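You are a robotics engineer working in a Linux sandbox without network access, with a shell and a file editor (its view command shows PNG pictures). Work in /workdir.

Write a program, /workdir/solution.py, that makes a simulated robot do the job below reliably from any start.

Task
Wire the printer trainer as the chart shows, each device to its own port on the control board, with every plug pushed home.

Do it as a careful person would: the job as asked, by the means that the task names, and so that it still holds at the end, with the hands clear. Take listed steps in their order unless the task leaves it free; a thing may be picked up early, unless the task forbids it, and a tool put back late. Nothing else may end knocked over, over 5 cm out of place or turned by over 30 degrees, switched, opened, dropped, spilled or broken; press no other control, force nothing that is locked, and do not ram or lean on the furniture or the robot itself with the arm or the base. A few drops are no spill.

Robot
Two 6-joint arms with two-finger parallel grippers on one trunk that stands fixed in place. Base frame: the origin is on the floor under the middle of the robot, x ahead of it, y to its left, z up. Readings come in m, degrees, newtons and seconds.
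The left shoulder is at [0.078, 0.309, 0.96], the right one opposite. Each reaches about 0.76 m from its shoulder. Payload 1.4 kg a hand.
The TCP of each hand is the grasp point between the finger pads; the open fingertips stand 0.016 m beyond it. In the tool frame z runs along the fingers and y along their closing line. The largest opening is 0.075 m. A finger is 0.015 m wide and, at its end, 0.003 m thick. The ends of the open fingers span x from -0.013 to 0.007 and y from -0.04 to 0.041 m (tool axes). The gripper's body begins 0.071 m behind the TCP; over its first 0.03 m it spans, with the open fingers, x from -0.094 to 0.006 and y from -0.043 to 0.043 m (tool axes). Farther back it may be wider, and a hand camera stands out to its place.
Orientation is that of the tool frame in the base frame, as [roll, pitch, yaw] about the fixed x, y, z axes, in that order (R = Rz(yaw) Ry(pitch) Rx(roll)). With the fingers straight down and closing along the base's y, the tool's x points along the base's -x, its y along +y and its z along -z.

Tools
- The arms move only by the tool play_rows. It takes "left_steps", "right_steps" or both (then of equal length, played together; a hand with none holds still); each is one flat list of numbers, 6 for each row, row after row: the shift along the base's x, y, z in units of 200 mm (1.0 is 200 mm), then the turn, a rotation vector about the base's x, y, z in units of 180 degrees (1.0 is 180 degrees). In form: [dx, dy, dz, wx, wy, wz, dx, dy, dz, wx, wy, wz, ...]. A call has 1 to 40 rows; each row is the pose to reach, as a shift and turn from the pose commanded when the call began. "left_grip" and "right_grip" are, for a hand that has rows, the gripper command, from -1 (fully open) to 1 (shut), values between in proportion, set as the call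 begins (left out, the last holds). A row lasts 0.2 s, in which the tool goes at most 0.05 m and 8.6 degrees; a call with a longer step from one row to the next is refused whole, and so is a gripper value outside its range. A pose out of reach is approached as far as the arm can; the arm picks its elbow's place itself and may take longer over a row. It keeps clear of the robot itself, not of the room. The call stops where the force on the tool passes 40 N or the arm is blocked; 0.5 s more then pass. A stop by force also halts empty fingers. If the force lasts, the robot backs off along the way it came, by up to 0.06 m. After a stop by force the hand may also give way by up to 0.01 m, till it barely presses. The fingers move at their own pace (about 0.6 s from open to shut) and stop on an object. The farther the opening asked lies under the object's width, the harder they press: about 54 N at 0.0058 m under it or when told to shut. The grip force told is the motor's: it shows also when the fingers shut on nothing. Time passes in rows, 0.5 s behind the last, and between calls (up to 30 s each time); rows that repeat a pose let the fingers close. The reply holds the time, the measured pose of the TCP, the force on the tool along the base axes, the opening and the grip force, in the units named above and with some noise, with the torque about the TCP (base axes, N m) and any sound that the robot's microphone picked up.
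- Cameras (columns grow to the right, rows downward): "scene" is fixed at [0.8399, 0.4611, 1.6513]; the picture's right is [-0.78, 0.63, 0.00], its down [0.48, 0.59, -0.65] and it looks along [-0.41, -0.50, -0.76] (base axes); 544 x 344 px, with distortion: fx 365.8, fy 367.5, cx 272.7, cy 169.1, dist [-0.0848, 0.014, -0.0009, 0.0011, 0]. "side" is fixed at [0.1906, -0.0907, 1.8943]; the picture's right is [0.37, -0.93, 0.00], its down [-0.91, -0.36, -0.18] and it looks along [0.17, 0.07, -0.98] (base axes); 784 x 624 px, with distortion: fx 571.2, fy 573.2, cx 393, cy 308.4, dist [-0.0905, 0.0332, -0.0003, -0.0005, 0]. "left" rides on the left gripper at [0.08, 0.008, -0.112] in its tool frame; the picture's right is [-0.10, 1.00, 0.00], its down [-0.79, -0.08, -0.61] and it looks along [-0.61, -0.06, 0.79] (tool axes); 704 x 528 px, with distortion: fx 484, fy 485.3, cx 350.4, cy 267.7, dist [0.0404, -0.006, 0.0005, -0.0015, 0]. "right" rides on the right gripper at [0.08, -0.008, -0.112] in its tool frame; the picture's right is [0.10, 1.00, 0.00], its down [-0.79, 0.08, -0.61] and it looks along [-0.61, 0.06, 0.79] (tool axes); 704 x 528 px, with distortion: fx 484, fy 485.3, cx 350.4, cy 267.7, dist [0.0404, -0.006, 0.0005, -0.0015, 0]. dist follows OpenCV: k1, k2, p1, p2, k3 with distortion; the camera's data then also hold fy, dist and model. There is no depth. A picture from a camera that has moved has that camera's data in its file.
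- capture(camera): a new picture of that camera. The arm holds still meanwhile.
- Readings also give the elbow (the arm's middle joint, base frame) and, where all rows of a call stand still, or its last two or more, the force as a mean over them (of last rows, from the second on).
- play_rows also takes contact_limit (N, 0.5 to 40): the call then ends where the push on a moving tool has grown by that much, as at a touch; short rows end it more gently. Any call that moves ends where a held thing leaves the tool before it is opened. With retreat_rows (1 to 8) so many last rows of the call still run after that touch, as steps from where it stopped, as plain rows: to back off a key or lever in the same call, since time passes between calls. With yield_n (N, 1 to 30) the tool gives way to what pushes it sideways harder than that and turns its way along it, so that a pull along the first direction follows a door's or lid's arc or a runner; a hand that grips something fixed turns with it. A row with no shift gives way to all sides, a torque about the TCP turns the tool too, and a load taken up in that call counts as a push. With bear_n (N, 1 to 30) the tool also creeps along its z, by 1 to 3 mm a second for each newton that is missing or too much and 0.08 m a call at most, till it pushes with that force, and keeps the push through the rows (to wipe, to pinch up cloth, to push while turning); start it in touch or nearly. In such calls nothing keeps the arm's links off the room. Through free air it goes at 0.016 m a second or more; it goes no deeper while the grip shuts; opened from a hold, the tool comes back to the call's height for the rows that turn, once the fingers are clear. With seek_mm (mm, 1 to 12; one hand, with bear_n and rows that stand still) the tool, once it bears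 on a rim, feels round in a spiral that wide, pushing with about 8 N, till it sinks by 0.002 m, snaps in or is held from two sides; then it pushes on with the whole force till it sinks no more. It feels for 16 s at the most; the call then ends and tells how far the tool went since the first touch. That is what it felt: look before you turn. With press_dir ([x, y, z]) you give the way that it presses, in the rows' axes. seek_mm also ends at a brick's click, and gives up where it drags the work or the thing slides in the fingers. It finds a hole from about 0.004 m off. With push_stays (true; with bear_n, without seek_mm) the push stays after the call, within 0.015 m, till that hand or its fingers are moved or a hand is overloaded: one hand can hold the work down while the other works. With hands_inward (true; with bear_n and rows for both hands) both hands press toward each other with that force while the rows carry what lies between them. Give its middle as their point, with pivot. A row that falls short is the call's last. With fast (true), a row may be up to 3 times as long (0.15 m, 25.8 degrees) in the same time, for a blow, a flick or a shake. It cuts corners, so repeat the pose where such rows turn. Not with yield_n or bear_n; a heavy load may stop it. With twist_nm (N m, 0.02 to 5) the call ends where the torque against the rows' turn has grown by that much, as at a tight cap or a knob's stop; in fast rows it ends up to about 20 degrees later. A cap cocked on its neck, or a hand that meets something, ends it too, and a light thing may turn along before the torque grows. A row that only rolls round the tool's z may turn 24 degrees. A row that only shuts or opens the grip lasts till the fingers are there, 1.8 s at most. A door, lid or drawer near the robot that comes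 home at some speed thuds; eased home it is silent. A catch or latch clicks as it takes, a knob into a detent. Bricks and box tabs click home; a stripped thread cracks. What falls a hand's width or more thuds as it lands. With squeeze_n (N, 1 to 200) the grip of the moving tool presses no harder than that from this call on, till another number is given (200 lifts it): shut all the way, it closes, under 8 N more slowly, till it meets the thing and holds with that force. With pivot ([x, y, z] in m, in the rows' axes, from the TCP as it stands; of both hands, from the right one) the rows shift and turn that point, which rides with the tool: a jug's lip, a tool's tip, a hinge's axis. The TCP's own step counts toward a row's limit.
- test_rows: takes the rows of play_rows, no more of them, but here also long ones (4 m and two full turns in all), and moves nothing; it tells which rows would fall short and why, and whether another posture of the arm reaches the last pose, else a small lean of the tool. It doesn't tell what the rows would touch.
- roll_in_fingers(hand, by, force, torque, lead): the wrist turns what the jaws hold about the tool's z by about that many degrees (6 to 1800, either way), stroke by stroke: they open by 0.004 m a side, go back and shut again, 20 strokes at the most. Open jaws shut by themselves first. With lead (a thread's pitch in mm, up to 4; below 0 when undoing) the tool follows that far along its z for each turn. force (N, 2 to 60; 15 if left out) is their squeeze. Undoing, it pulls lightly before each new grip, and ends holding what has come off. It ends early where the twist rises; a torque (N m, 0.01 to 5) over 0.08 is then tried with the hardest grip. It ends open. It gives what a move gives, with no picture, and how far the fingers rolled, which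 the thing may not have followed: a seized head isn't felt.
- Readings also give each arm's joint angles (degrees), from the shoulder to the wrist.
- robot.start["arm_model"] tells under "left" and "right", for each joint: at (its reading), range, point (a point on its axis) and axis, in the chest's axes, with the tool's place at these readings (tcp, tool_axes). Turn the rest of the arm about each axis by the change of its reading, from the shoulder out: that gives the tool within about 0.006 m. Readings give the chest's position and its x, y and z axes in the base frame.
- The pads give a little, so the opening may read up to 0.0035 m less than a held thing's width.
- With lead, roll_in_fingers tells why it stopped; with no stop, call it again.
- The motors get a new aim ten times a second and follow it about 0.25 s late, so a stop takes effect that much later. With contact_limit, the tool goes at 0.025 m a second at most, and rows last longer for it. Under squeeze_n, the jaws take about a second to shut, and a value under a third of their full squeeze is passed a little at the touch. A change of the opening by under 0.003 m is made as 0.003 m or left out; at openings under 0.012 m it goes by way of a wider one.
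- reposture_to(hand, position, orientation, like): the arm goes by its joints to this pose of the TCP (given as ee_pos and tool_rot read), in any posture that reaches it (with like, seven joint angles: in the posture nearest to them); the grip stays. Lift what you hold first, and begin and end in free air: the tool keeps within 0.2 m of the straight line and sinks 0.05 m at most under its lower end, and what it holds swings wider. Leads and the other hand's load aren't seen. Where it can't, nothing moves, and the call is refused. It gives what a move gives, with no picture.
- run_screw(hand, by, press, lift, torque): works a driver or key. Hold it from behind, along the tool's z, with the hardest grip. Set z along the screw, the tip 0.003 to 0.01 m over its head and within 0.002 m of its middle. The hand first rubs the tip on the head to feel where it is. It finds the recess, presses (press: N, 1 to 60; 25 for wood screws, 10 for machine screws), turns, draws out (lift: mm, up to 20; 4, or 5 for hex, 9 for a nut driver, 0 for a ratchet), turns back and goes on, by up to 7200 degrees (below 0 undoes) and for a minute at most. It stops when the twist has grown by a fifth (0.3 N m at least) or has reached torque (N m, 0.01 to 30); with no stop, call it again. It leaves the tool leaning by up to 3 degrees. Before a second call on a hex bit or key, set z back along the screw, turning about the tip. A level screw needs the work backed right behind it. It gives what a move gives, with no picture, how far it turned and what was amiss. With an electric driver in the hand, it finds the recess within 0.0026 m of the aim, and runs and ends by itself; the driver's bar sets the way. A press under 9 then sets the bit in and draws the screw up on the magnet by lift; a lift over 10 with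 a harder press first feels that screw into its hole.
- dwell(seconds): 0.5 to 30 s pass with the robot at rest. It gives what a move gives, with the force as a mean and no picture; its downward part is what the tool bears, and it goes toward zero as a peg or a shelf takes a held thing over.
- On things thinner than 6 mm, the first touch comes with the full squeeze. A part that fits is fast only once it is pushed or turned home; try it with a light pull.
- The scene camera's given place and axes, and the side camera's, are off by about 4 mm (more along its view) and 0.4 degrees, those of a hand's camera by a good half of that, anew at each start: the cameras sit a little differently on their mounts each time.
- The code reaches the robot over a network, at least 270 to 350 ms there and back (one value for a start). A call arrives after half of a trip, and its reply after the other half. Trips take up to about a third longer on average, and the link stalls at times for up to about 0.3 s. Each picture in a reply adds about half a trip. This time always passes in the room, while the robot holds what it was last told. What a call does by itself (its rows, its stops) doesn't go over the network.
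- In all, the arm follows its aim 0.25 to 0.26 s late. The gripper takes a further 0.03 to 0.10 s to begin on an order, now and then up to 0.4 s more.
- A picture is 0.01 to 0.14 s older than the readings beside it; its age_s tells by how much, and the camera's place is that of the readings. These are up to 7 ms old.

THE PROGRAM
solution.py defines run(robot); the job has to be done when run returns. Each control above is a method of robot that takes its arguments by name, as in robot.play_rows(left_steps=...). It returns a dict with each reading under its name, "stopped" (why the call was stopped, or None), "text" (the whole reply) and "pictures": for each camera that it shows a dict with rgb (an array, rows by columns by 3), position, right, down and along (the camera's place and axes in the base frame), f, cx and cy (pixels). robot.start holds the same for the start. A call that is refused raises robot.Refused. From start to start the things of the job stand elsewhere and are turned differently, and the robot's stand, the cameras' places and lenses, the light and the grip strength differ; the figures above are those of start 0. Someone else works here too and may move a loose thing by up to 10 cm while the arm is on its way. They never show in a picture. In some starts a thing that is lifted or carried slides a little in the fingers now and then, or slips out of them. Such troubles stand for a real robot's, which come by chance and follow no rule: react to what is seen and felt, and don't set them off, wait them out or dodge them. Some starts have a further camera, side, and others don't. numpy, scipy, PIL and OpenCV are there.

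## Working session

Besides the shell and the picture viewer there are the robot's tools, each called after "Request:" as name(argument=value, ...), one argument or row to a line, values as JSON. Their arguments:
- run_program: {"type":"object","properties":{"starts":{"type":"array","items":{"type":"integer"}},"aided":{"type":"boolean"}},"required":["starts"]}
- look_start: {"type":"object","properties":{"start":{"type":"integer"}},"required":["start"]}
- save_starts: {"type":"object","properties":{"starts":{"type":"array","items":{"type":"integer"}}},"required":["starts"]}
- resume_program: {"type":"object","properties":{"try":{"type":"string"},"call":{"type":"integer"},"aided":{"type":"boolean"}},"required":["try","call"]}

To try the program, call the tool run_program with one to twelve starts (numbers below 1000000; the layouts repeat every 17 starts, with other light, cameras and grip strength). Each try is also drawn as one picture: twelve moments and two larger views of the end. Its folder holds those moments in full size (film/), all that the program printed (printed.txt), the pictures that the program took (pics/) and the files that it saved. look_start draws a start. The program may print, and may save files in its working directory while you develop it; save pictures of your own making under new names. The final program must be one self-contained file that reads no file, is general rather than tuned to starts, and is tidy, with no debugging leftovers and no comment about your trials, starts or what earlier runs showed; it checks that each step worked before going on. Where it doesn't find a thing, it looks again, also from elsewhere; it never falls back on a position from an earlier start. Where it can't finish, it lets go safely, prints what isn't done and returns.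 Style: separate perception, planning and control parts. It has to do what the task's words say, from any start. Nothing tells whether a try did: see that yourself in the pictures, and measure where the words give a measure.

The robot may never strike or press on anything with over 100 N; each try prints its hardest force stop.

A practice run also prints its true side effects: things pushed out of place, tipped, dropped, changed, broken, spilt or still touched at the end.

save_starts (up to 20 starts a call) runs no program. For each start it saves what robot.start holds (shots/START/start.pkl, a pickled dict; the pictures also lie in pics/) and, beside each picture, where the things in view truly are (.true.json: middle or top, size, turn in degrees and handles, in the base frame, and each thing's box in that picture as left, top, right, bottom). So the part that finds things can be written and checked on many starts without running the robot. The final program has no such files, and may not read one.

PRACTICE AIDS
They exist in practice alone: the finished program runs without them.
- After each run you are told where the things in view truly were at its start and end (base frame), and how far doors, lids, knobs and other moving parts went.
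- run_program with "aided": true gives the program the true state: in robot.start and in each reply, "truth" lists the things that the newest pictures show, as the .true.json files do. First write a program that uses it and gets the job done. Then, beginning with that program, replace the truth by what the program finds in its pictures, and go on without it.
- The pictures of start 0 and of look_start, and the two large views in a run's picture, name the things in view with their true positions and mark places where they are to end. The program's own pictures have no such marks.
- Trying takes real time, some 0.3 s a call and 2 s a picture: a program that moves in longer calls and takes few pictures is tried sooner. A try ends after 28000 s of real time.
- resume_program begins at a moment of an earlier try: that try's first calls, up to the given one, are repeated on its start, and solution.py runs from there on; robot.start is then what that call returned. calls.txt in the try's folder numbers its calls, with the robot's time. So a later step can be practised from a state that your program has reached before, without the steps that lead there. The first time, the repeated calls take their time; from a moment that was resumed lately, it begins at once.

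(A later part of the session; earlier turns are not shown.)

```bash
cd /workdir; cat src/e_planning.py
```

```text
# ====================================================================================== PLANNING
# ---------------------------------------------------------------------------------------- free room

PARTITION = -0.56  # the hands keep left of this y
STAND = np.array([0.14, 0.845])  # the robot's own stand reaches to this x and z of the base frame
HAND_BULK = np.r_[grid(np.linspace(-94, 6, 6), np.linspace(-43, 43, 5), [-71]), grid([-94, 6], [-43, 0, 43], [-101]),
                  grid([64, 96], [-22, 0, 22], [-96, -128]), grid([-100, -44, 12], [-55, 0, 55], [-140, -210])] * MM
PALM, CAMERA = np.array([[[-94, -43, -250], [6, 43, -71]], [[0, -22, -250], [96, 22, -96]]]) * MM
FINGERTIPS, FINGER_SHANKS = np.array([16, 9, 2]) * MM, np.array([-6, -14, -26, -40, -55]) * MM
LOOKING_GAP = 13 * MM  # hides little of a picture and cannot pinch a cable


def finger_points(gap, heights, count):
    """Points on both faces of both fingers, at these values of the tool's z."""
    thick, back = (np.interp(-heights, -FINGER[:, 0], FINGER[:, k]) for k in (1, 2))
    return np.concatenate([np.c_[FINGER_EDGE + part * (back - FINGER_EDGE), side * (gap / 2 + face * thick), heights]
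                           for part, side, face in grid(np.linspace(0, 1, count), [-1, 1], [0, 1])])


class Room:
    """Where one arm can go."""

    def __init__(self, calibration, relief, spare=4 * DEG):
        self.calibration, self.relief = calibration, relief
        self.spare = spare  # of each joint's travel

    def clearance(self, tools, gap):
        """How far the hand could sink from these poses."""
        bulk = carry(tools, HAND_BULK)
        heights = [self.relief.clearance(carry(tools, finger_points(gap, FINGERTIPS, 4)), 2 * MM).min(-1),
                   self.relief.clearance(carry(tools, finger_points(gap, FINGER_SHANKS, 6)), 4 * MM).min(-1) - 2 * MM,
                   self.relief.clearance(bulk, 12 * MM).min(-1) - 10 * MM]
        return np.where(bulk[..., 1].min(-1) > PARTITION, np.min(heights, 0), -1)

    def arm_clear(self, q):
        """Whether the arm's links are clear of the room, and its hand of the robot's stand and shoulder."""
        kinematics = self.calibration.kinematics
        skeleton = kinematics.skeleton(q)
        hand = carry(kinematics.forward(q), np.r_[HAND_BULK, finger_points(45 * MM, FINGERTIPS[:1], 2)])
        joints = carry(inv(self.calibration.place()), skeleton[..., 1:, :])
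        return (((joints[..., 1] > PARTITION + 0.04) & (self.relief.clearance(joints, 0.05) > 0.05)).all(-1)
                & (norm(np.maximum(hand[..., ::2] - STAND, 0), axis=-1).min(-1) > 0.045)
                & (norm(hand - skeleton[..., :1, :], axis=-1).min(-1) > 0.06))

    def strain(self, tools):
        """Cost of tool poses: it grows toward the joints' limits, and is infinite out of reach."""
        q = self.calibration.posture(tools, margin=self.spare)
        reached, q = ~np.isnan(q[..., 0]), np.nan_to_num(q)
        low, high = self.calibration.kinematics.limits
        spare = np.minimum(np.minimum(q - low, high - q).min(-1), (q[..., 2] - 20 * DEG) / 2)
        return np.where(reached & self.arm_clear(q), 1.5 * ramp(spare, 16 * DEG, 3 * DEG) ** 2, np.inf)

    def hidden(self, tools, points):
        """Whether something stands between the hand's camera and each point."""
        ways = unit((tools @ self.calibration.mount())[:, :3, 3] - points)
        line = points[:, None] + ways[:, None] * np.arange(24, 80, 5)[:, None] * MM
        return self.relief.clearance(line, 4 * MM).min(1) < 0


# ---------------------------------------------------------------------------------------- paths

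FREE_HEIGHT, CARRYING_HEIGHT = 0.16, 0.125


def tether(frames, anchor):
    """Cost of carrying a plug to these poses while the anchor socket holds its lead's other end."""
    if anchor is None:
        return 0
    bend = 30 * MM
    ends, root = (plug_tail(frame) - bend * frame[..., :3, 2] for frame in (frames, seated(anchor)))
    span = norm(ends - root + (CARRYING_HEIGHT - plug_middle(frames)[..., 2:]) * UP, axis=-1) + 2 * bend
    return np.where(span < CABLE_LENGTH - 15 * MM, 2.5 * ramp(span, CABLE_LENGTH - 65 * MM, CABLE_LENGTH - 15 * MM), np.inf)


def bent(kinematics, q, places):
    """Postures near q with the pinch at these places; the tool tilts only where a joint has no more travel."""
    low, high = kinematics.limits + [[2 * DEG], [-2 * DEG]]
    low[2] = LEAST_ELBOW
    goal, weights = pose(places, kinematics.forward(q)[:, :3, :3]), np.repeat([1, 0.04], 3)
    for _ in range(12):
        miss = offset(goal, kinematics.forward(q) @ pose(PINCH)) * weights
        slope, free = kinematics.jacobian(q, PINCH) * weights[:, None], np.ones(q.shape, bool)
        for _ in range(2):
            moving = np.swapaxes(slope, 1, 2) * free[..., None]
            step = np.linalg.solve(moving @ np.swapaxes(moving, 1, 2) + 1e-5 * np.eye(6), moving @ miss[..., None])[..., 0]
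            free &= ~((q <= low) & (step < 0) | (q >= high) & (step > 0))
        q = np.clip(q + step / np.maximum(abs(step).max(1, keepdims=True) / 0.25, 1), low, high)
    return q


def plan_path(room, start, goal, height, gap):
    """Postures that lead straight up to a height, across, and straight down to the goal."""
    kinematics, trainer = room.calibration.kinematics, room.calibration.place()
    ends = (kinematics.forward(np.array([start, goal])) @ pose(PINCH))[:, :3, 3]
    middle = carry(inv(trainer), ends).mean(0)
    options = []
    for extra, detour in ((0, 0), (0, 0.08), (0.04, 0.04), (0.04, 0.16), (0.1, 0.1), (0.1, 0.24)):
        tops = np.maximum(ends, [-9, -9, TABLE_HEIGHT + height + extra])
        places, progress = [], []
        for end, top, part in zip(ends, tops, (0, 1)):
            count = int(np.ceil((top - end)[2] / 0.022))
            places.append(np.linspace(end, top, count + 1)[1:])
            progress.append(np.full(count, part))
        count = 1 + int(max(norm(tops[1] - tops[0]) / 0.036, abs(goal - start).max() / 0.11))
        parts = np.arange(1, count + 1) / count
        aside = trainer[:3, :3] @ unit(([-0.3, 0, 0] - middle) * [1, 1, 0]) * detour
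        across = tops[0] + np.outer(parts, tops[1] - tops[0]) + np.outer(np.sin(parts * np.pi), aside)
        places = np.r_[places[0], across, places[1][-2::-1]]
        progress = np.r_[progress[0], parts, progress[1][1:]]
        path = bent(kinematics, start + np.outer(progress, goal - start), places)
        crossing = path[(progress > 0) & (progress < 1)]
        free = (room.clearance(room.calibration.tool(crossing), gap) * room.arm_clear(crossing)).min() if count > 1 else 1
        options.append((free, path))
        if free > 0.03:
            break
    free, path = max(options, key=lambda option: option[0])
    if free <= 0:
        raise Setback('there is no clear way for the hand')
    return np.r_[path[abs(path - goal).max(1) > 0.3 * DEG], [goal]]


# ---------------------------------------------------------------------------------------- views

VIEWPOINTS = grid(np.arange(-0.2, 0.21, 0.05), np.arange(-0.45, 0.46, 0.05), [0.14, 0.19],
                  np.arange(-120, 121, 30) * DEG, np.array([-35, -12, 8, 28]) * DEG)


def plan_view(room, blank, spots, earlier, posture, facing=UP):
    """The posture whose picture tells most of the spots that the earlier ones have not; also its worth.

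    blank is a view of this arm's camera, with the fingers masked; the spots are best seen from where they are facing.
    """
    tools = pose(VIEWPOINTS[:, :3], hand_turn(*VIEWPOINTS[:, 3:].T))
    tools = tools[norm(VIEWPOINTS[:, :2] - np.median(spots[:, :2], 0), axis=1) < 0.4]
    tools = tools[room.strain(tools) < 1]
    tools = tools[room.clearance(tools, LOOKING_GAP) > 0.045]
    if not len(tools):
        return None, 0.0
    cameras = tools @ room.calibration.mount()
    middle = cv2.erode(packed(blank.clear), np.ones((41, 41), np.uint8))
    toward = cameras[:, None, :3, 3] - spots
    ways = unit(toward)
    worth = sample(middle, blank.pixels(carry(inv(cameras), spots))) * (0.25 / norm(toward, axis=-1)) ** 1.3
    worth *= ramp(ways @ facing, 0.2, 0.8)
    for reach in (15 * MM, 35 * MM):
        worth *= np.where(room.relief.clearance(spots + reach * ways) > 0, 1, 0.3)
    for sight in earlier:
        angle = np.arccos(np.clip((ways * unit(sight.eye - spots)).sum(-1), -1, 1))
        worth *= np.where(sight.shows(spots), 0.8 * ramp(angle, 3 * DEG, 45 * DEG), 1)
    landmarks = np.array([socket.mouth for pair in make_connections() for socket in pair] + list(corners(*PLATE)[1::2]))
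    shown = sample(middle, blank.pixels(carry(inv(cameras), landmarks))).sum(1)
    postures = room.calibration.posture(tools)
    worth = worth.mean(1) * (0.6 + 0.4 * ramp(shown, 0, 4)) * np.exp(-0.08 * abs(postures - posture).max(1))
    return postures[worth.argmax()], worth.max()


def draw_spots(places, weights, count=100):
    """Places drawn evenly by their weights."""
    total = np.cumsum(weights)
    return places[np.searchsorted(total, (np.arange(count) + 0.5) / count * total[-1])]


# ---------------------------------------------------------------------------------------- seats

SEATING_ANGLES, SEATING_RANGE = np.array([15, 21, 28, 37]) * DEG, np.array([3, 36]) * DEG


def pinched(colour, angle, sideways):
    """A hold as it is aimed for."""
    return Hold(colour, PINCH + 4.5 * MM * about(1, angle)[:, 2], angle, sideways)


class Entry:
    """How a held plug goes into its seat corner first, which finds the hole from millimetres away."""

    def __init__(self, hold, seat):
        upright = shifted(seat @ inv(hold.frame()), NOSE_LENGTH * UP)
        ahead = unit(upright[:3, 0] * [1, 1, 0]) * (-1 if hold.angle > 5 * DEG else 1)
        aside = np.cross(UP, ahead)
        ways = np.array([ahead, aside * np.sign(aside @ [-1, -0.1, 0])])
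        halves = abs(ways @ seat[:3, :3]) @ nose_box(hold.colour)[1]
        corner = pose(seat[:3, 3] + halves @ ways)
        tilts = np.outer(np.linspace(1, 0, 7), np.arcsin(0.9 * MM / halves) @ np.cross(UP, ways))
        self.tools = corner @ pose(turn=rotation(tilts)) @ inv(corner) @ upright  # as it is stood up on the corner
        self.corner = (inv(upright) @ corner)[:3, 3]  # in the tool frame
        self.way = ways.sum(0)  # from the hole's middle to that corner
        self.landing = shifted(self.tools[0], -np.minimum(halves + 0.3 * MM, 4.5 * MM) @ ways)


def plan_seat(room, hold, sockets, start, shunned=()):
    """The best way to push a held plug into one of the sockets: (cost, socket, the plug's pose there)."""
    options = list(itertools.product(sockets, (np.pi / 2, -np.pi / 2)))
    seats = np.array([seated(*option) for option in options])
    tools = seats @ inv(hold.frame())
    landings = np.array([Entry(hold, seat).landing for seat in seats])
    costs = room.strain(tools) + room.strain(shifted(landings, 0.025 * UP)) + 12 * norm(seats[:, :3, 3] - start, axis=1)
    costs += np.where(np.minimum(*room.clearance(np.array([tools, landings]), hold.width())) > 0, 0, np.inf)
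    costs += 0.8 * room.hidden(landings, seats[:, :3, 3])
    costs += [0.7 * sum(np.allclose(seat, other) for other in shunned) for seat in seats]
    return costs.min(), options[costs.argmin()][0], seats[costs.argmin()]


def plan_sweep(room, hold, seat, count):
    """Two tool poses between which the held plug's nose brushes over a mouth; the way differs with the count."""
    upright = shifted(seat @ inv(hold.frame()), (NOSE_LENGTH + 1.5 * MM) * UP)
    ways = level(np.roll([0, 90, 180, 270, 45, 225, 135, 315], -count) * DEG)
    ends = shifted(np.broadcast_to(upright, (2, 8, 4, 4)), np.array([-ways, ways]) * 17 * MM)
    usable = (np.isfinite(room.strain(ends)) & (room.clearance(ends, hold.width()) > 0)).all(0)
    return ends[:, usable.argmax()] if usable.any() else None


def plan_tipping(room, hold, sockets, start):
    """To which angle a held plug had best be tipped: (cost of seating it then, socket, angle)."""
    plans = [plan_seat(room, hold.turned(angle), sockets, start) for angle in SEATING_ANGLES]
    costs = np.array([plan[0] for plan in plans]) + [0.3, 0, 0.5, 1.5]
    best = costs.argmin()
    return costs[best] + np.minimum(costs[:3] - min(costs[best], 99), 1.5).mean(), plans[best][1], SEATING_ANGLES[best]


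# ---------------------------------------------------------------------------------------- pivots

@dataclass
class Wall:
    """A spot on an upright face of the trainer, to push a plug's lip against; fields may hold many."""
    spot: np.ndarray
    normal: np.ndarray
    slide: np.ndarray  # how far the lip may go above and below the spot
    heading: np.ndarray  # of the hand
    stoop: np.ndarray  # how far the hand may lean toward the wall

    def __getitem__(self, index):
        return Wall(*(field[index] for field in vars(self).values()))

    def lean(self, start, angle):
        """The hand's lean when a plug has been tipped from one angle to another: first it stands up, then the hand."""
        return np.maximum(-np.clip(start - 42 * DEG, 0, self.stoop), np.minimum(26 * DEG - angle, 10 * DEG))

    def against(self, hold, angle):
        """Tool poses with the lip of the held plug, swivelled to an angle, on the spot."""
        return pose(self.spot, hand_turn(self.heading, self.lean(hold.angle, angle))) @ pose(-hold.lip(angle))

    def apart(self, tool, hold, angle):
        return (carry(tool, hold.lip(np.atleast_1d(angle))) - self.spot) @ self.normal


def make_walls():
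    motors = [MOTOR + device.mouth * [0, 1, 0] for _, device in make_connections() if device.colour == 'black']
    rows = []
    for box, slide in [(PLATE, 2.5 * MM), (BOARD, 2 * MM)] + [(motor, 4 * MM) for motor in motors]:
        (near, right, _), (far, left, top) = box
        xs, ys = (np.linspace(low + 14 * MM, high - 14 * MM, round((high - low) / (20 * MM)))
                  for low, high in ((near, far), (right, left)))
        rows += [grid(x, y, [top - 2.4 * slide], [way], [slide], np.array([-15, 0, 15]) * DEG, np.array([24, 35]) * DEG)
                 for x, y, way in ((xs, [left], np.pi / 2), (xs, [right], -np.pi / 2), ([far], ys, 0))]
    rows = np.vstack(rows)
    rows = rows[norm(rows[:, :3] - SWITCH.mean(0), axis=1) > 48 * MM]
    return Wall(rows[:, :3], level(rows[:, 3]), rows[:, 4], rows[:, 3] + rows[:, 5], rows[:, 6])


WALLS = make_walls()


def plan_pivot(room, hold, angle, start, socket, anchor, crowding, bias):
    """The best spot for tipping a held plug to an angle on its way to a socket: (cost, wall)."""
    ways, lip = level(WALLS.heading), hold.lip(hold.angle)
    first, last = (shifted(WALLS.against(hold, stage), ways * back) for stage, back in ((hold.angle, 7 * MM), (angle, 1 * MM)))
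    lever = (first[:, :3, :3] @ (SWIVEL - lip))[:, 2]
    costs = room.strain(first) + room.strain(last) + bias(first) + 20 * (1 - (ways * WALLS.normal).sum(1))
    costs += 8 * norm(WALLS.spot - start, axis=1) + 2 * norm(WALLS.spot - socket.mouth, axis=1)
    costs += ramp(lever, 15 * MM, 0) * np.interp(WALLS.slide, [2 * MM, 4 * MM], [5, 2]) + 1.5 * (WALLS.slide < 2.2 * MM)
    costs += tether(first @ hold.frame(), anchor)
    usable = np.flatnonzero(np.isfinite(costs))
    walls, first, last = WALLS[usable], first[usable], last[usable]
    run_up = walls.spot[:, None] + grid(np.arange(6, 40, 6), [-8, 0, 8], [-2]) * MM @ np.swapaxes(about(2, walls.heading), 1, 2)
    hand = np.minimum(*(room.clearance(tools, hold.width()) for tools in (first, last)))
    plug = room.relief.clearance(carry(first, Plug(hold.colour, hold.frame()).solid())).min(1)
    free = np.min([hand, plug + 3 * MM, room.relief.clearance(run_up[:, 3:9]).min(1)], 0)
    costs[usable] += np.where(free > 0, 2 * ramp(free, 4 * MM, 0) + 3 * crowding(run_up).mean(1), np.inf)
    return costs.min(), WALLS[costs.argmin()]


# ---------------------------------------------------------------------------------------- grasps

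def relaying_cost(plug, sockets):
    """Cost of having to bring a plug elsewhere and take it anew."""
    return 6 + 12 * min(norm(socket.mouth - plug.middle()) for socket in sockets)


@dataclass
class Grasp:
    tool: np.ndarray
    hold: Hold
    opening: float
    cost: float
    by_cable: bool

    def above(self, height):
        """The tool's pose before it, drawn back as steeply as the fingers' plane allows."""
        return shifted(self.tool, height * unit(UP - self.tool[2, 1] * self.tool[:3, 1]))


class Outlook:
    """What it will cost one arm to get a plug into one of the sockets, by how it has taken hold of it."""
    ANGLES = np.array([15, 23, 31]) * DEG

    def __init__(self, room, plug, sockets, anchor):
        start = plug.middle()
        self.relaying = relaying_cost(plug, sockets)
        self.direct, self.pivoted = {}, {}
        for sideways in (False, True):
            seats = [plan_seat(room, pinched(plug.colour, angle, sideways), sockets, start) for angle in self.ANGLES]
            self.direct[sideways] = np.array([seat[0] for seat in seats]) + [0.8, 0.5, 0.8]
            hold = pinched(plug.colour, 75 * DEG, sideways)
            cost, socket, angle = plan_tipping(room, hold, sockets, start)
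            more, _ = plan_pivot(room, hold, angle, start, socket, anchor, lambda points: 0 * points[..., 0], lambda tools: 0)
            self.pivoted[sideways] = cost + 0.3 + 0.7 * more

    def cost(self, angle, sideways):
        nearest = abs(angle[:, None] - self.ANGLES).argmin(1)
        direct = np.where(sideways, self.direct[True][nearest], self.direct[False][nearest])
        pivoted = np.where(sideways, self.pivoted[True], self.pivoted[False]) + 1.5 * ramp(angle, 75 * DEG, 100 * DEG)
        costs = np.select([angle < 12 * DEG, angle < 33 * DEG, angle < 100 * DEG], [np.inf, direct, pivoted], np.inf)
        return np.minimum(costs, self.relaying + ramp(abs(abs(angle) - 75 * DEG), 15 * DEG, 75 * DEG))


def hand_turns(frame):
    """Ways of holding the hand over a long thing with this pose; also their leans and rolls."""
    flat = frame[:3, 2] if abs(frame[2, 2]) < 0.85 else frame[:3, 0]
    lattice = grid(bearing(flat) + np.arange(0, 360, 12) * DEG, np.arange(-35, 36, 10) * DEG, np.arange(-30, 31, 15) * DEG)
    return hand_turn(*lattice.T), lattice[:, 1], lattice[:, 2]


def brushing(tools, gap, course):
    """How surely the hand, coming down to these poses, would push a plug away by its cable (0 to 1)."""
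    points = (course[:, None] - np.arange(0, 0.05, 0.008)[:, None] * UP).reshape(-1, 3)
    local = carry(inv(tools), points)
    x, y, z = np.moveaxis(local, -1, 0)
    thick, back = (np.interp(-z, -FINGER[:, 0], FINGER[:, k]) for k in (1, 2))
    across = abs(y) - gap / 2
    depths = [np.min([FINGER[0, 0] - z, FINGER_EDGE - x, x - back, across, thick - across], 0) + 2 * MM]
    depths += [np.minimum(local - low, high - local).min(-1) + 8 * MM for low, high in (PALM, CAMERA)]
    touch = ramp(np.max(depths, 0), -3 * MM, 3 * MM) * (1 + ramp(np.max(depths[1:], 0), 10 * MM, 50 * MM))
    return (touch.reshape(len(tools), len(course), -1).max(2) * np.exp(-np.arange(len(course)) * Trail.STEP / 0.3)).max(1)


def plan_grasp(room, plug, course, outlook, crowding, bias, cable=None):
    """The best grasp of a plug by its body, or by the stretch of its cable with the given pose; else None.

    bias(tools) adds costs of the caller's own.
    """
    frame = plug.frame if cable is None else cable
    turns, leans, rolls = hand_turns(frame)
    axes = np.swapaxes(turns, 1, 2) @ frame[:3, :3]
    skew, faces = np.arcsin(np.minimum(abs(axes[:, 1, 2]), 1)), abs(axes[:, 1, :2])
    angle, sideways = np.arctan2(axes[:, 0, 2], axes[:, 2, 2]), faces[:, 0] > faces[:, 1]
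    # A plug that is twisted till the fingers meet it across its diagonal jams there.
    diagonal = np.arctan2(PLUG_THICKNESS, plug_width(plug.colour))
    twist = np.arctan2(faces.min(1), faces.max(1)) / np.where(sideways, np.pi / 2 - diagonal, diagonal) * (cable is None)
    if cable is None:
        middle, width, depth = plug.middle(), plug_width(plug.colour), 7.5 * MM
        tools = pose(middle, turns) @ pose(-PINCH - 4.5 * MM * about(1, angle)[..., 2])
        costs = outlook.cost(angle, sideways) + 0.5 * sideways
    else:
        width, depth = 2 * CABLE_RADIUS, 6.5 * MM
        tools = pose(cable[:3, 3], turns) @ pose([2 * MM, 0, -6 * MM])
        costs = outlook.relaying + 1.5 + 30 * norm(cable[:3, 3] - plug.middle()) + ramp(abs(abs(angle) - 80 * DEG), 0, 60 * DEG)
    costs = costs + (skew / (20 * DEG)) ** 2 + (twist / 0.5) ** 2 + abs(rolls) + 0.3 * abs(leans - 15 * DEG)
    usable = np.flatnonzero((skew < 27 * DEG) & (twist < 0.75))
    costs[usable] += room.strain(tools[usable])
    usable = usable[np.isfinite(costs[usable])]
    grasps = []
    spans = abs(axes[usable, 1]) @ [PLUG_THICKNESS, width, BODY_LENGTH / 2] if cable is None else width
    for opening in width + np.array([24, 16, 9]) * MM if len(usable) else ():
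        extra = 2 * ramp((opening - spans) / 2, 10 * MM, 1 * MM) ** 2
        lift = np.maximum(1 * MM - np.minimum(*(room.clearance(tools[usable], gap) for gap in (opening, width + 3 * MM))), 0)
        lifted = shifted(tools[usable], lift[:, None] * UP)
        swept = np.concatenate([finger_points(gap, FINGERTIPS, 3) for gap in np.linspace(opening, width + 6 * MM, 3)])
        total = (costs[usable] + extra + np.where(lift < depth, 1.5 * ramp(lift, depth - 4 * MM, depth), np.inf)
                 + room.strain(shifted(lifted, [0, 0, 0.035])) + 4 * crowding(carry(lifted, swept)).mean(1) + bias(lifted)
                 + 2.5 * brushing(lifted, opening, course))
        best, index = total.argmin(), usable[total.argmin()]
        hold = Hold(plug.colour, carry(inv(lifted[best]), [plug.middle()])[0] * [1, 0, 1], angle[index], bool(sideways[index]))
        grasps.append(Grasp(lifted[best], hold, opening, total[best], cable is not None))
    return min((grasp for grasp in grasps if np.isfinite(grasp.cost)), key=lambda grasp: grasp.cost, default=None)


def cable_stretches(course):
    """Poses of stretches of a cable near its plug, with z toward the plug."""
    if len(course) < 18:
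        return []
    ways = unit(course[:-2] - course[2:])
    return pose(course[1:-1], plug_turn(bearing(ways), np.arcsin(-ways[:, 2])))[[1, 3, 5, 8, 11, 15]]


@dataclass
class Rake:
    """Tool poses along which the shut fingertips draw a cable, and so its plug, toward open ground."""
    tools: np.ndarray
    push: float  # on the ground
    cost: float


def plan_rake(room, course, bias):
    """The best way to rake a plug by the course of its cable; else None."""
    index, direction, length, *turns = grid(np.arange(3, 13, 3), np.arange(0, 360, 30) * DEG, [0.05, 0.09], np.arange(-120, 121, 30) * DEG,
                                            np.array([-35, -15, 10]) * DEG, np.array([-25, 0, 25]) * DEG).T
    index, ways = index.astype(int), level(direction)
    points, along = course[index], unit(course[index + 1] - course[index - 1])
    tools = pose(points - 17 * MM * ways - 12 * MM * UP, hand_turn(*turns)) @ pose([1.5 * MM, 0, -FINGER[0, 0]])
    goal = [-0.05, 0.25 * np.sign(course[0, 1]), 0]
    costs = (2 * (ways * along).sum(1) ** 2 + 0.05 * index + 0.5 * abs(turns[2]) + bias(tools)
             + 15 * (norm(points + length[:, None] * ways - goal, axis=1) - norm(points - goal, axis=1) + 0.09))
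    costs += room.strain(shifted(tools, 12 * MM * UP))
    usable = np.argsort(costs)[:min(np.isfinite(costs).sum(), 1200)]
    if not len(usable):
        return None
    strokes = np.linspace(0, 1, 9)[:, None, None] * (length[:, None] * ways)[usable]
    tools = shifted(np.broadcast_to(tools[usable], (9, len(usable), 4, 4)), strokes)
    lift = np.maximum(-room.clearance(tools, 0).min(0), 0)
    tools = shifted(tools, lift[:, None] * UP)
    depth = points[usable, 2] - carry(tools[0], finger_points(0, FINGERTIPS[:1], 2))[..., 2].min(1)
    costs = costs[usable] + room.strain(tools[-1]) + np.where(depth > 0.5 * MM, 0, np.inf)
    best = costs.argmin()
    return Rake(tools[:, best], 3.0 * (depth[best] < 6 * MM), costs[best]) if np.isfinite(costs[best]) else None


# ---------------------------------------------------------------------------------------- places to set a plug down

def plan_touch(room, hold, tool, anchor, crowding, bias):
    """The tool's pose, turned as it is, with the held plug's nose on a bare flat spot nearby; also the spot's height."""
    tip = carry(tool, [hold.tip()])[0]
    spots = grid(np.arange(-0.2, 0.15, 0.008), np.arange(-0.32, 0.32, 0.008), [0])
    spots[:, 2] = -room.relief.clearance(spots)
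    rings = spots[:, None] + np.concatenate([level(np.arange(8) * np.pi / 4) * radius for radius in (6 * MM, 14 * MM)])
    bare = (abs(room.relief.clearance(rings)).max(1) < 1 * MM) & (~within(spots, PLATE) | (spots[:, 0] < 0))
    spots, rings = spots[bare], rings[bare]
    tools = shifted(pose(spots - tip) @ tool, 1 * MM * UP)
    fingers = carry(tools, finger_points(hold.width(), FINGERTIPS, 4))[..., 2].min(1) - spots[:, 2]
    costs = room.strain(tools) + 12 * norm(spots - tip, axis=1) + 5 * crowding(rings + 2 * MM * UP).mean(1) + bias(tools)
    costs += tether(tools @ hold.frame(), anchor) + np.where(room.clearance(tools, hold.width()) > fingers - 1 * MM, 0, np.inf)
    if not np.isfinite(costs).any():
        raise Setback('there is no bare spot to gauge the plug on')
    return tools[costs.argmin()], spots[costs.argmin(), 2]


def plan_rest(room, hold, start, takers, sockets, anchor, crowding, bias):
    """The tool's pose for laying a held plug where one of the takers (rooms) can grasp it well; else None."""
    spots = grid(np.arange(-0.172, 0.17, 0.02), np.arange(-0.38, 0.39, 0.02), [0])
    floors = -room.relief.clearance(spots)
    flat = (-room.relief.clearance(spots, 16 * MM) < floors + 1 * MM) & (floors < BOARD[1, 2] + 1 * MM)
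    spots = spots + (floors + PLUG_THICKNESS / 2 + 1 * MM)[:, None] * UP
    costs = (6 * norm(spots - start, axis=1) + 6 * np.min([norm(spots - socket.mouth, axis=1) for socket in sockets], 0)
             + 4 * crowding(spots[:, None] + grid(*[np.arange(-24, 25, 8)] * 2, [-4]) * MM).mean(1)
             + 2.5 * ramp(spots[:, 0], -0.12, -0.18) + 1.5 * ~within(spots, PLATE, 15 * MM) * within(spots, PLATE))
    index, directions = grid(np.flatnonzero(flat), np.arange(0, 360, 20) * DEG).T
    spots, costs, ways = spots[index.astype(int)], costs[index.astype(int)], level(directions)
    if anchor is None:
        loop = spots[:, None] + grid([-0.1, -0.17], [-0.045, 0.045], [0]) @ np.swapaxes(about(2, directions), 1, 2)
        costs += (3 * ~within(loop, TABLE) + 0.8 * within(loop, PLATE) + 3 * (room.relief.clearance(loop, 0.02) < -0.07)).sum(1)
    else:
        costs += 1 - (ways * unit(spots - anchor.mouth)).sum(1)
    lean = np.clip(np.sign(hold.angle) * np.pi / 2 - hold.angle, -35 * DEG, 25 * DEG)
    tools = pose(spots, hand_turn(directions + np.pi * (hold.angle > 0), lean)) @ pose(-hold.middle)
    costs += room.strain(tools) + bias(tools) + tether(tools @ hold.frame(), anchor)
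    usable = np.argsort(costs)[:min(np.isfinite(costs).sum(), 3500)]
    if not len(usable):
        return None
    tools, spots, directions = tools[usable], spots[usable], directions[usable]
    solid = Plug(hold.colour, hold.frame()).solid()
    lift = 1 * MM - np.minimum(room.clearance(tools, 28 * MM), room.relief.clearance(carry(tools, solid)).min(1))
    costs = costs[usable] + 150 * np.maximum(lift, 0)
    grasps = pose(spots + 2 * MM * UP, hand_turn(directions + np.pi + np.array([[-20], [0], [20]]) * DEG, 5 * DEG)) @ pose(-PINCH)
    if takers:
        costs += np.min([2 * np.minimum(taker.strain(grasps) + 9 * (taker.clearance(grasps, 32 * MM) < -2 * MM), 1.5).sum(0)
                         for taker in takers], 0)
    return shifted(tools[costs.argmin()], max(lift[costs.argmin()], 0) * UP)
```

```bash
cd /workdir; cat src/f_control.py; cat src/d_cables.py
```

```text
# ======================================================================================= CONTROL

STIFFNESS = np.array([80, 80, 80, 10, 10, 10.0])  # N m / rad
GEAR_SAG = np.array([0.05, 0.05, 0.03, 0.45, 0.45, 0.45]) * DEG  # per N m; the readings do not show it
FRICTION_LAG = np.array([0.35, 1.55, 0.9, 0.75, 0.95, 0.87]) * DEG
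WRIST_LEVER, WRIST_RATE = 0.22, 190.0  # m from the fingertips; N / m there
FULL_OPENING = 75 * MM


class Arm:
    """One arm, moved along joint paths with its friction and softness allowed for."""

    def __init__(self, robot, hand):
        self.robot, self.hand = robot, hand
        self.kinematics = Kinematics(robot.start, hand)
        self.heard = ''
        self.read(robot.start)
        self.command, self.adrift = self.q.copy(), True  # adrift: the robot's own command may differ from it
        self.lag = np.array([-FRICTION_LAG, FRICTION_LAG])
        self.blank = View(robot.start['pictures'][hand])
        self.mount = inv(self.kinematics.forward(self.q)) @ self.blank.pose
        self.blank.mask_hand(self.mount, LOOKING_GAP)
        self.calibration = None
        self.whites = []
        self.correction = np.zeros(6)

    def read(self, reply):
        turn = Rotation.from_euler('xyz', reply[self.hand + '_tool_rot'], degrees=True).as_matrix()
        joints = self.kinematics.posture(reply[self.hand + '_joint angles'])
        solved = self.kinematics.inverse(pose(reply[self.hand + '_ee_pos'], turn))
        self.q = (joints + solved) / 2 if abs(solved - joints).max() < 0.3 * DEG else joints
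        self.gap = reply[self.hand + '_finger_gap']
        self.force = np.array(reply[self.hand + '_ft_force'])
        self.heard += str(reply.get('heard', ''))

    def driven(self):
        return np.clip((self.command - self.q) / (0.6 * FRICTION_LAG), -1, 1)

    def sagged(self):
        """The joints' readings less what the gears give under the hand's push."""
        lead = self.command - self.q
        return self.q - GEAR_SAG * STIFFNESS * (lead - np.clip(lead, *self.lag))

    def tool(self):
        return nudged(self.calibration.tool(self.sagged(), self.driven()), self.correction)

    def posture(self, tool):
        q = self.calibration.posture(nudged(tool, -self.correction), margin=0)
        if np.isnan(q).any():
            raise Setback('a pose is out of reach')
        return q

    def capture(self):
        reply = self.robot.capture(camera=self.hand)
        self.heard += str(reply.get('heard', ''))
        view = View(reply['pictures'][self.hand])
        self.q = self.kinematics.inverse(view.pose @ inv(self.mount))
        return view

    def look(self, scene, hold=None):
        """Takes a picture, learns from it where the hand truly is, and gives its evidence."""
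        view, mount = self.capture(), self.calibration.mount()
        view.mask_hand(mount, self.gap)
        clear = view.clear
        if hold is not None:
            view.clear = clear & ~view.outline([Plug(hold.colour, hold.frame()).solid()], mount, 10)
        view.registered = self.calibration.update(view, self.sagged(), self.driven(), TrainerEdges(scene))
        view.clear, view.tool = clear, view.pose @ inv(self.calibration.mount())
        self.correction = offset(view.tool, self.calibration.tool(self.sagged(), self.driven()))
        white = plate_white(view) if view.registered else None
        if white is not None:
            self.whites.append(white)
        return Evidence(view, np.median(self.whites, 0) if self.whites else np.percentile(view.rgb, 95, (0, 1)), scene)

    def play(self, commands, opening=None, hold=0, **options):
        """Sends joint commands as rows."""
        low, high = self.kinematics.limits
        rows = [self.command]
        for goal in np.clip(np.reshape(commands, (-1, 6)), low + 0.3 * DEG, high - 0.3 * DEG):
            step = offset(*self.kinematics.forward(np.array([goal, rows[-1]])))
            count = 1 + int(max(norm(step[:3]) / 0.046, norm(step[3:]) / 0.14, abs(goal - rows[-1]).max() / 0.2))
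            rows += list(np.linspace(rows[-1], goal, count + 1)[1:])
        rows = np.array(rows[1:] + rows[-1:] * hold)
        if opening is not None:
            options[self.hand + '_grip'] = float(np.clip(1 - 2 * opening / FULL_OPENING, -1, 1))
        for part in np.array_split(rows, (len(rows) - 1) // 40 + 1):
            steps = offset(self.kinematics.forward(part), self.kinematics.forward(self.command))
            options[self.hand + '_steps'] = (steps / np.repeat([0.2, np.pi], 3)).ravel().tolist()
            reply = self.robot.play_rows(**options)
            self.read(reply)
            self.command = part[-1]
            if reply['stopped'] or any('out of reach' in key for key in reply):
                self.command, self.adrift = self.q.copy(), True
                raise Setback(f'the {self.hand} arm was stopped')

    def with_lag(self, path):
        """Commands that lead each joint by its friction, and the way each joint ends up moving."""
        commands, at, way = [], self.q, np.zeros(6)
        for q in path:
            moves = abs(q - at) > 0.12 * DEG
            way, at = np.where(moves, np.sign(q - at), way), np.where(moves, q, at)
            commands.append(at + np.where(way > 0, self.lag[1], self.lag[0]) * abs(way))
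        return np.array(commands), way

    def follow(self, path, hold=2, **options):
        """Moves along joint postures through free air, and notes the lag that each joint showed."""
        start = self.q
        commands, way = self.with_lag(path)
        self.play(commands, hold=hold, **options)
        lag = self.command - self.q
        if hold and abs(lag).max() > 7 * DEG:
            self.command, self.adrift = self.q.copy(), True
            self.restate()
            raise Setback(f'the {self.hand} arm is held back')
        if self.adrift:
            return self.restate()
        for j in np.flatnonzero((hold > 0) & (way != 0) & (abs(self.q - start) > 0.4 * DEG)):
            self.lag[int(way[j] > 0), j] = way[j] * np.clip(way[j] * lag[j], 0.4 * FRICTION_LAG[j], 1.8 * FRICTION_LAG[j])

    def restate(self):
        """Gives the robot the command as a pose, where rows only ever tell changes."""
        tool = self.kinematics.forward(self.command)
        try:
            self.read(self.robot.reposture_to(
                hand=self.hand, position=tool[:3, 3].tolist(), like=self.kinematics.readings(self.command).tolist(),
                orientation=Rotation.from_matrix(tool[:3, :3]).as_euler('xyz', degrees=True).tolist()))
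            self.adrift = False
        except self.robot.Refused:
            pass  # it is tried again after the next move

    def travel(self, relief, goal, height, **options):
        """Moves over everything to a posture or a tool pose; friction alone can stop a move, so it tries twice."""
        self.correction = np.zeros(6)
        goal, room = goal if goal.ndim == 1 else self.posture(goal), Room(self.calibration, relief)
        with suppress(Setback):
            return self.follow(plan_path(room, self.q, goal, height, self.gap), **options)
        self.follow(plan_path(room, self.q, goal, height, self.gap), **options)

    def line(self, goal, step=8 * MM, **options):
        """Moves the tool straight to a pose, by this much a row."""
        start = self.tool()
        change = offset(goal, start)
        count = 1 + int(max(norm(change[:3]) / step, norm(change[3:]) / (6 * step)))
        self.follow(self.posture(nudged(start, np.outer(np.arange(1, count + 1) / count, change))), **options)

    def rise(self, by, step=8 * MM, **options):
        """Lifts the hand straight up, however it has to tilt for that."""
        count = 1 + int(by / step)
        start = (self.kinematics.forward(self.q) @ pose(PINCH))[:3, 3]
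        places = start + np.outer(np.arange(1, count + 1) / count, by * UP)
        self.follow(bent(self.kinematics, np.tile(self.q, (count, 1)), places), **options)

    def relax(self):
        """Takes the lead out of the command, so that no joint creeps on."""
        self.play(self.q + 0.3 * np.clip(self.command - self.q, -FRICTION_LAG, FRICTION_LAG))

    def landing(self, point, place):
        """Turns of the shoulder and the two wrist joints that bring a point of the tool to a place."""
        q = self.q.copy()
        for _ in range(3):
            at = carry(nudged(self.calibration.tool(q, self.driven()), self.correction), [point])[0]
            q[[1, 3, 4]] += np.linalg.solve(self.kinematics.jacobian(q, point)[:3, [1, 3, 4]], place - at)
        return q - self.q

    def line_up(self, point, place, tolerance, tries):
        """Trims the wrist until a dip of the shoulder alone lands a point of the tool on a place.

        The big joints stick and jump by millimetres; the wrist's short levers make finer steps.
        """
        for _ in range(tries):
            change = self.landing(point, place) * [0, 0, 0, 1, 1, 0]
            change *= abs(change) * WRIST_LEVER > tolerance
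            if not change.any():
                break
            way, goal = np.sign(change), self.q + change
            lead = np.where(way > 0, self.lag[1], self.lag[0]) * abs(way)
            rest = np.where(way != 0, goal + 0.4 * lead, self.command)
            self.play([np.where(way != 0, goal + lead, rest)] * 4 + [rest])
            for j in np.flatnonzero(way):
                self.lag[int(way[j] > 0), j] += 0.6 * np.clip(goal[j] - self.q[j], -0.3 * DEG, 0.3 * DEG)

    def lower(self, point, place, tolerance, tries, dips=1, beyond=0.0):
        """Brings a point of the tool exactly down on a place a few millimetres below it."""
        self.line_up(point, place, tolerance, tries)
        command = self.command.copy()
        command[1] = self.q[1] + self.lag[1, 1]
        for _ in range(dips):
            dip = self.landing(point, place)[1] + beyond
            if dip < 0.15 * DEG:
                break
            command[1] += dip
            self.play(np.linspace(self.command, command, 4)[1:], hold=2)

    def leads(self, q, point, forces):
        """How far the command must lead postures for a point of the tool to push with these forces."""
        forces = np.asarray(forces) @ self.calibration.place()[:3, :3].T
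        return (forces[..., None, :] @ self.kinematics.jacobian(q, point)[..., :3, :])[..., 0, :] * (1 / STIFFNESS + GEAR_SAG)

    def shove(self, tools, point, forces):
        """Moves through tool poses while a point of the tool pushes with a force, or one for each."""
        postures, sag = self.posture(tools), self.q - self.sagged()
        self.play(self.with_lag(postures + sag)[0] - sag + self.leads(postures, point, forces), hold=2)

    def sink(self, by):
        """Aims straight down by this much; tells whether something bore the hand well short of that."""
        tools = shifted(np.tile(self.tool(), (6, 1, 1)), np.outer(np.arange(1, 7) / 6, -by * UP))
        self.shove(tools, PINCH, 0 * UP)
        return self.tool()[2, 3] - tools[-1, 2, 3] > 6 * MM

    def unload(self):
        """Stops pushing."""
        with suppress(Setback):
            self.play(self.q)

    def jaws(self, opening, squeeze=200, hold=3):
        self.play([], opening=opening, hold=hold, squeeze_n=squeeze)

    def press(self, q, point, forces):
        """Makes a point of the tool push with one force after the other, from where it was at posture q."""
        self.play(q + self.leads(q, point, forces) + np.eye(6)[1] * self.lag[1, 1], hold=1)

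    def hears(self, sound):
        """Whether the sound has been heard since it was last asked for."""
        heard, self.heard = sound in self.heard, self.heard.replace(sound, '')
        return heard


# ---------------------------------------------------------------------------------------- cables

class Trail:
    """The likely courses of a cable from a plug's tail, followed step by step through the pictures."""
    STEP = 8 * MM

    def __init__(self, frame, colour, sights, relief, length, width=300):
        generator = np.random.default_rng(0)
        self.points, self.ways = [plug_tail(frame)[None]], [-frame[None, :3, 2]]
        self.scores, self.parents = [np.zeros(1)], [np.zeros(1, int)]
        for _ in range(round(length / self.STEP)):
            parents = np.resize(np.arange(len(self.points[-1])), 14 * width)
            bends = generator.normal(0, 0.22, (len(parents), 3))
            before = self.ways[-1][parents]
            ways = unit(before + np.cross(bends, before))
            both = self.points[-1][parents, None] + ways[:, None] * [[self.STEP / 2], [self.STEP]]
            votes = np.array([sight.read(colour, sight.local(both))[..., 0].mean(1) for sight in sights])
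            height = relief.clearance(both[:, 1])
            scores = (self.scores[-1][parents] + (0.25 * votes + 0.5 * np.minimum(votes, 0)).sum(0)
                      - 3 * (1 - (ways * before).sum(1)) - ramp(height, 0, -6 * MM) - 0.04 * ramp(height, 4 * MM, 10 * MM))
            order = np.argsort(-scores)
            cells = np.c_[np.round(both[order, 1] / (3 * MM)), np.round(ways[order] * 2)] @ 512.0 ** np.arange(6)
            kept = order[np.sort(np.unique(cells, return_index=True)[1])[:width]]
            for history, new in zip((self.points, self.ways, self.scores, self.parents), (both[:, 1], ways, scores, parents)):
                history.append(new[kept])

    def course(self, step=-1, index=0):
        points = []
        for i in range(step % len(self.points), -1, -1):
            points.append(self.points[i][index])
            index = self.parents[i][index]
        return np.array(points[::-1])

    def joined(self, other):
        """The best course of a lead's length that runs from this plug to the other: its score and points."""
        best, course, count = -np.inf, None, round(CABLE_LENGTH / self.STEP)
        for i in range(2, len(self.points), 3):
            for j in range(max(count - i - 3, 0), min(count - i + 4, len(other.points))):
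                apart = cdist(self.points[i], other.points[j], 'sqeuclidean') / (5 * MM) ** 2
                scores = (self.scores[i][:, None] + other.scores[j] - apart - 4 * (1 + self.ways[i] @ other.ways[j].T)
                          - 0.5 * (i + j - count) ** 2)
                if scores.max() > best:
                    a, b = np.unravel_index(scores.argmax(), scores.shape)
                    best, course = scores.max(), np.r_[self.course(i, a), other.course(j, b)[-2::-1]]
        return best, course


def crowding(sights, points):
    """How surely a cable or plug is at each point (0 to 1): all the pictures that show the point must agree."""
    worst, count = np.ones(points.shape[:-1]), np.zeros(points.shape[:-1])
    for sight in sights:
        pixels = sight.view.project(points)
        shown = sample(sight.view.clear, pixels) > 0.5
        worst = np.minimum(worst, np.where(shown, sample(sight.clutter(), pixels), 1))
        count += shown
    return worst * np.minimum(count, 2) ** 2 / 4


def abreast(plug, other):
    """Whether two plugs lie side by side on the table, as the ends of an untouched lead do."""
    apart = other.middle() - plug.middle()
    return (20 * MM < norm(apart) < 60 * MM and abs(apart @ plug.frame[:3, 2]) < 20 * MM
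            and plug.frame[:3, 2] @ other.frame[:3, 2] > 0.85 and max(plug.middle()[2], other.middle()[2]) < 14 * MM)


def mate_odds(socket, plugs, before, sights, relief):
    """Log odds of each loose plug being the other end of the lead in the socket.

    It should lie near, have moved since before, and have a cable that runs to the socket and to no other plug.
    """
    root = Trail(seated(socket), socket.colour, sights, relief, 0.25)
    trails = [Trail(plug.frame, plug.colour, sights, relief, 0.25) for plug in plugs]
    odds = []
    for plug, trail in zip(plugs, trails):
        link = root.joined(trail)[0]
        rival = max([trail.joined(other)[0] for other in trails if other is not trail], default=0)
        paired = max(ramp(rival, 0, 12), any(abreast(plug, other) for other in plugs))
        moved = min([norm(plug.solid().mean(0) - other.solid().mean(0)) for other in before], default=1)
        span = norm(plug.middle() - socket.mouth)
        plug.why = (max(link, -99), paired, moved * 1e3, span * 1e3)
        odds.append(8 * ramp(link, -8, 8) - 5 * paired + 6 * ramp(moved, 4 * MM, 20 * MM) - 2 * ramp(span, 0.16, 0.26) - 3)
    return np.array(odds)
```

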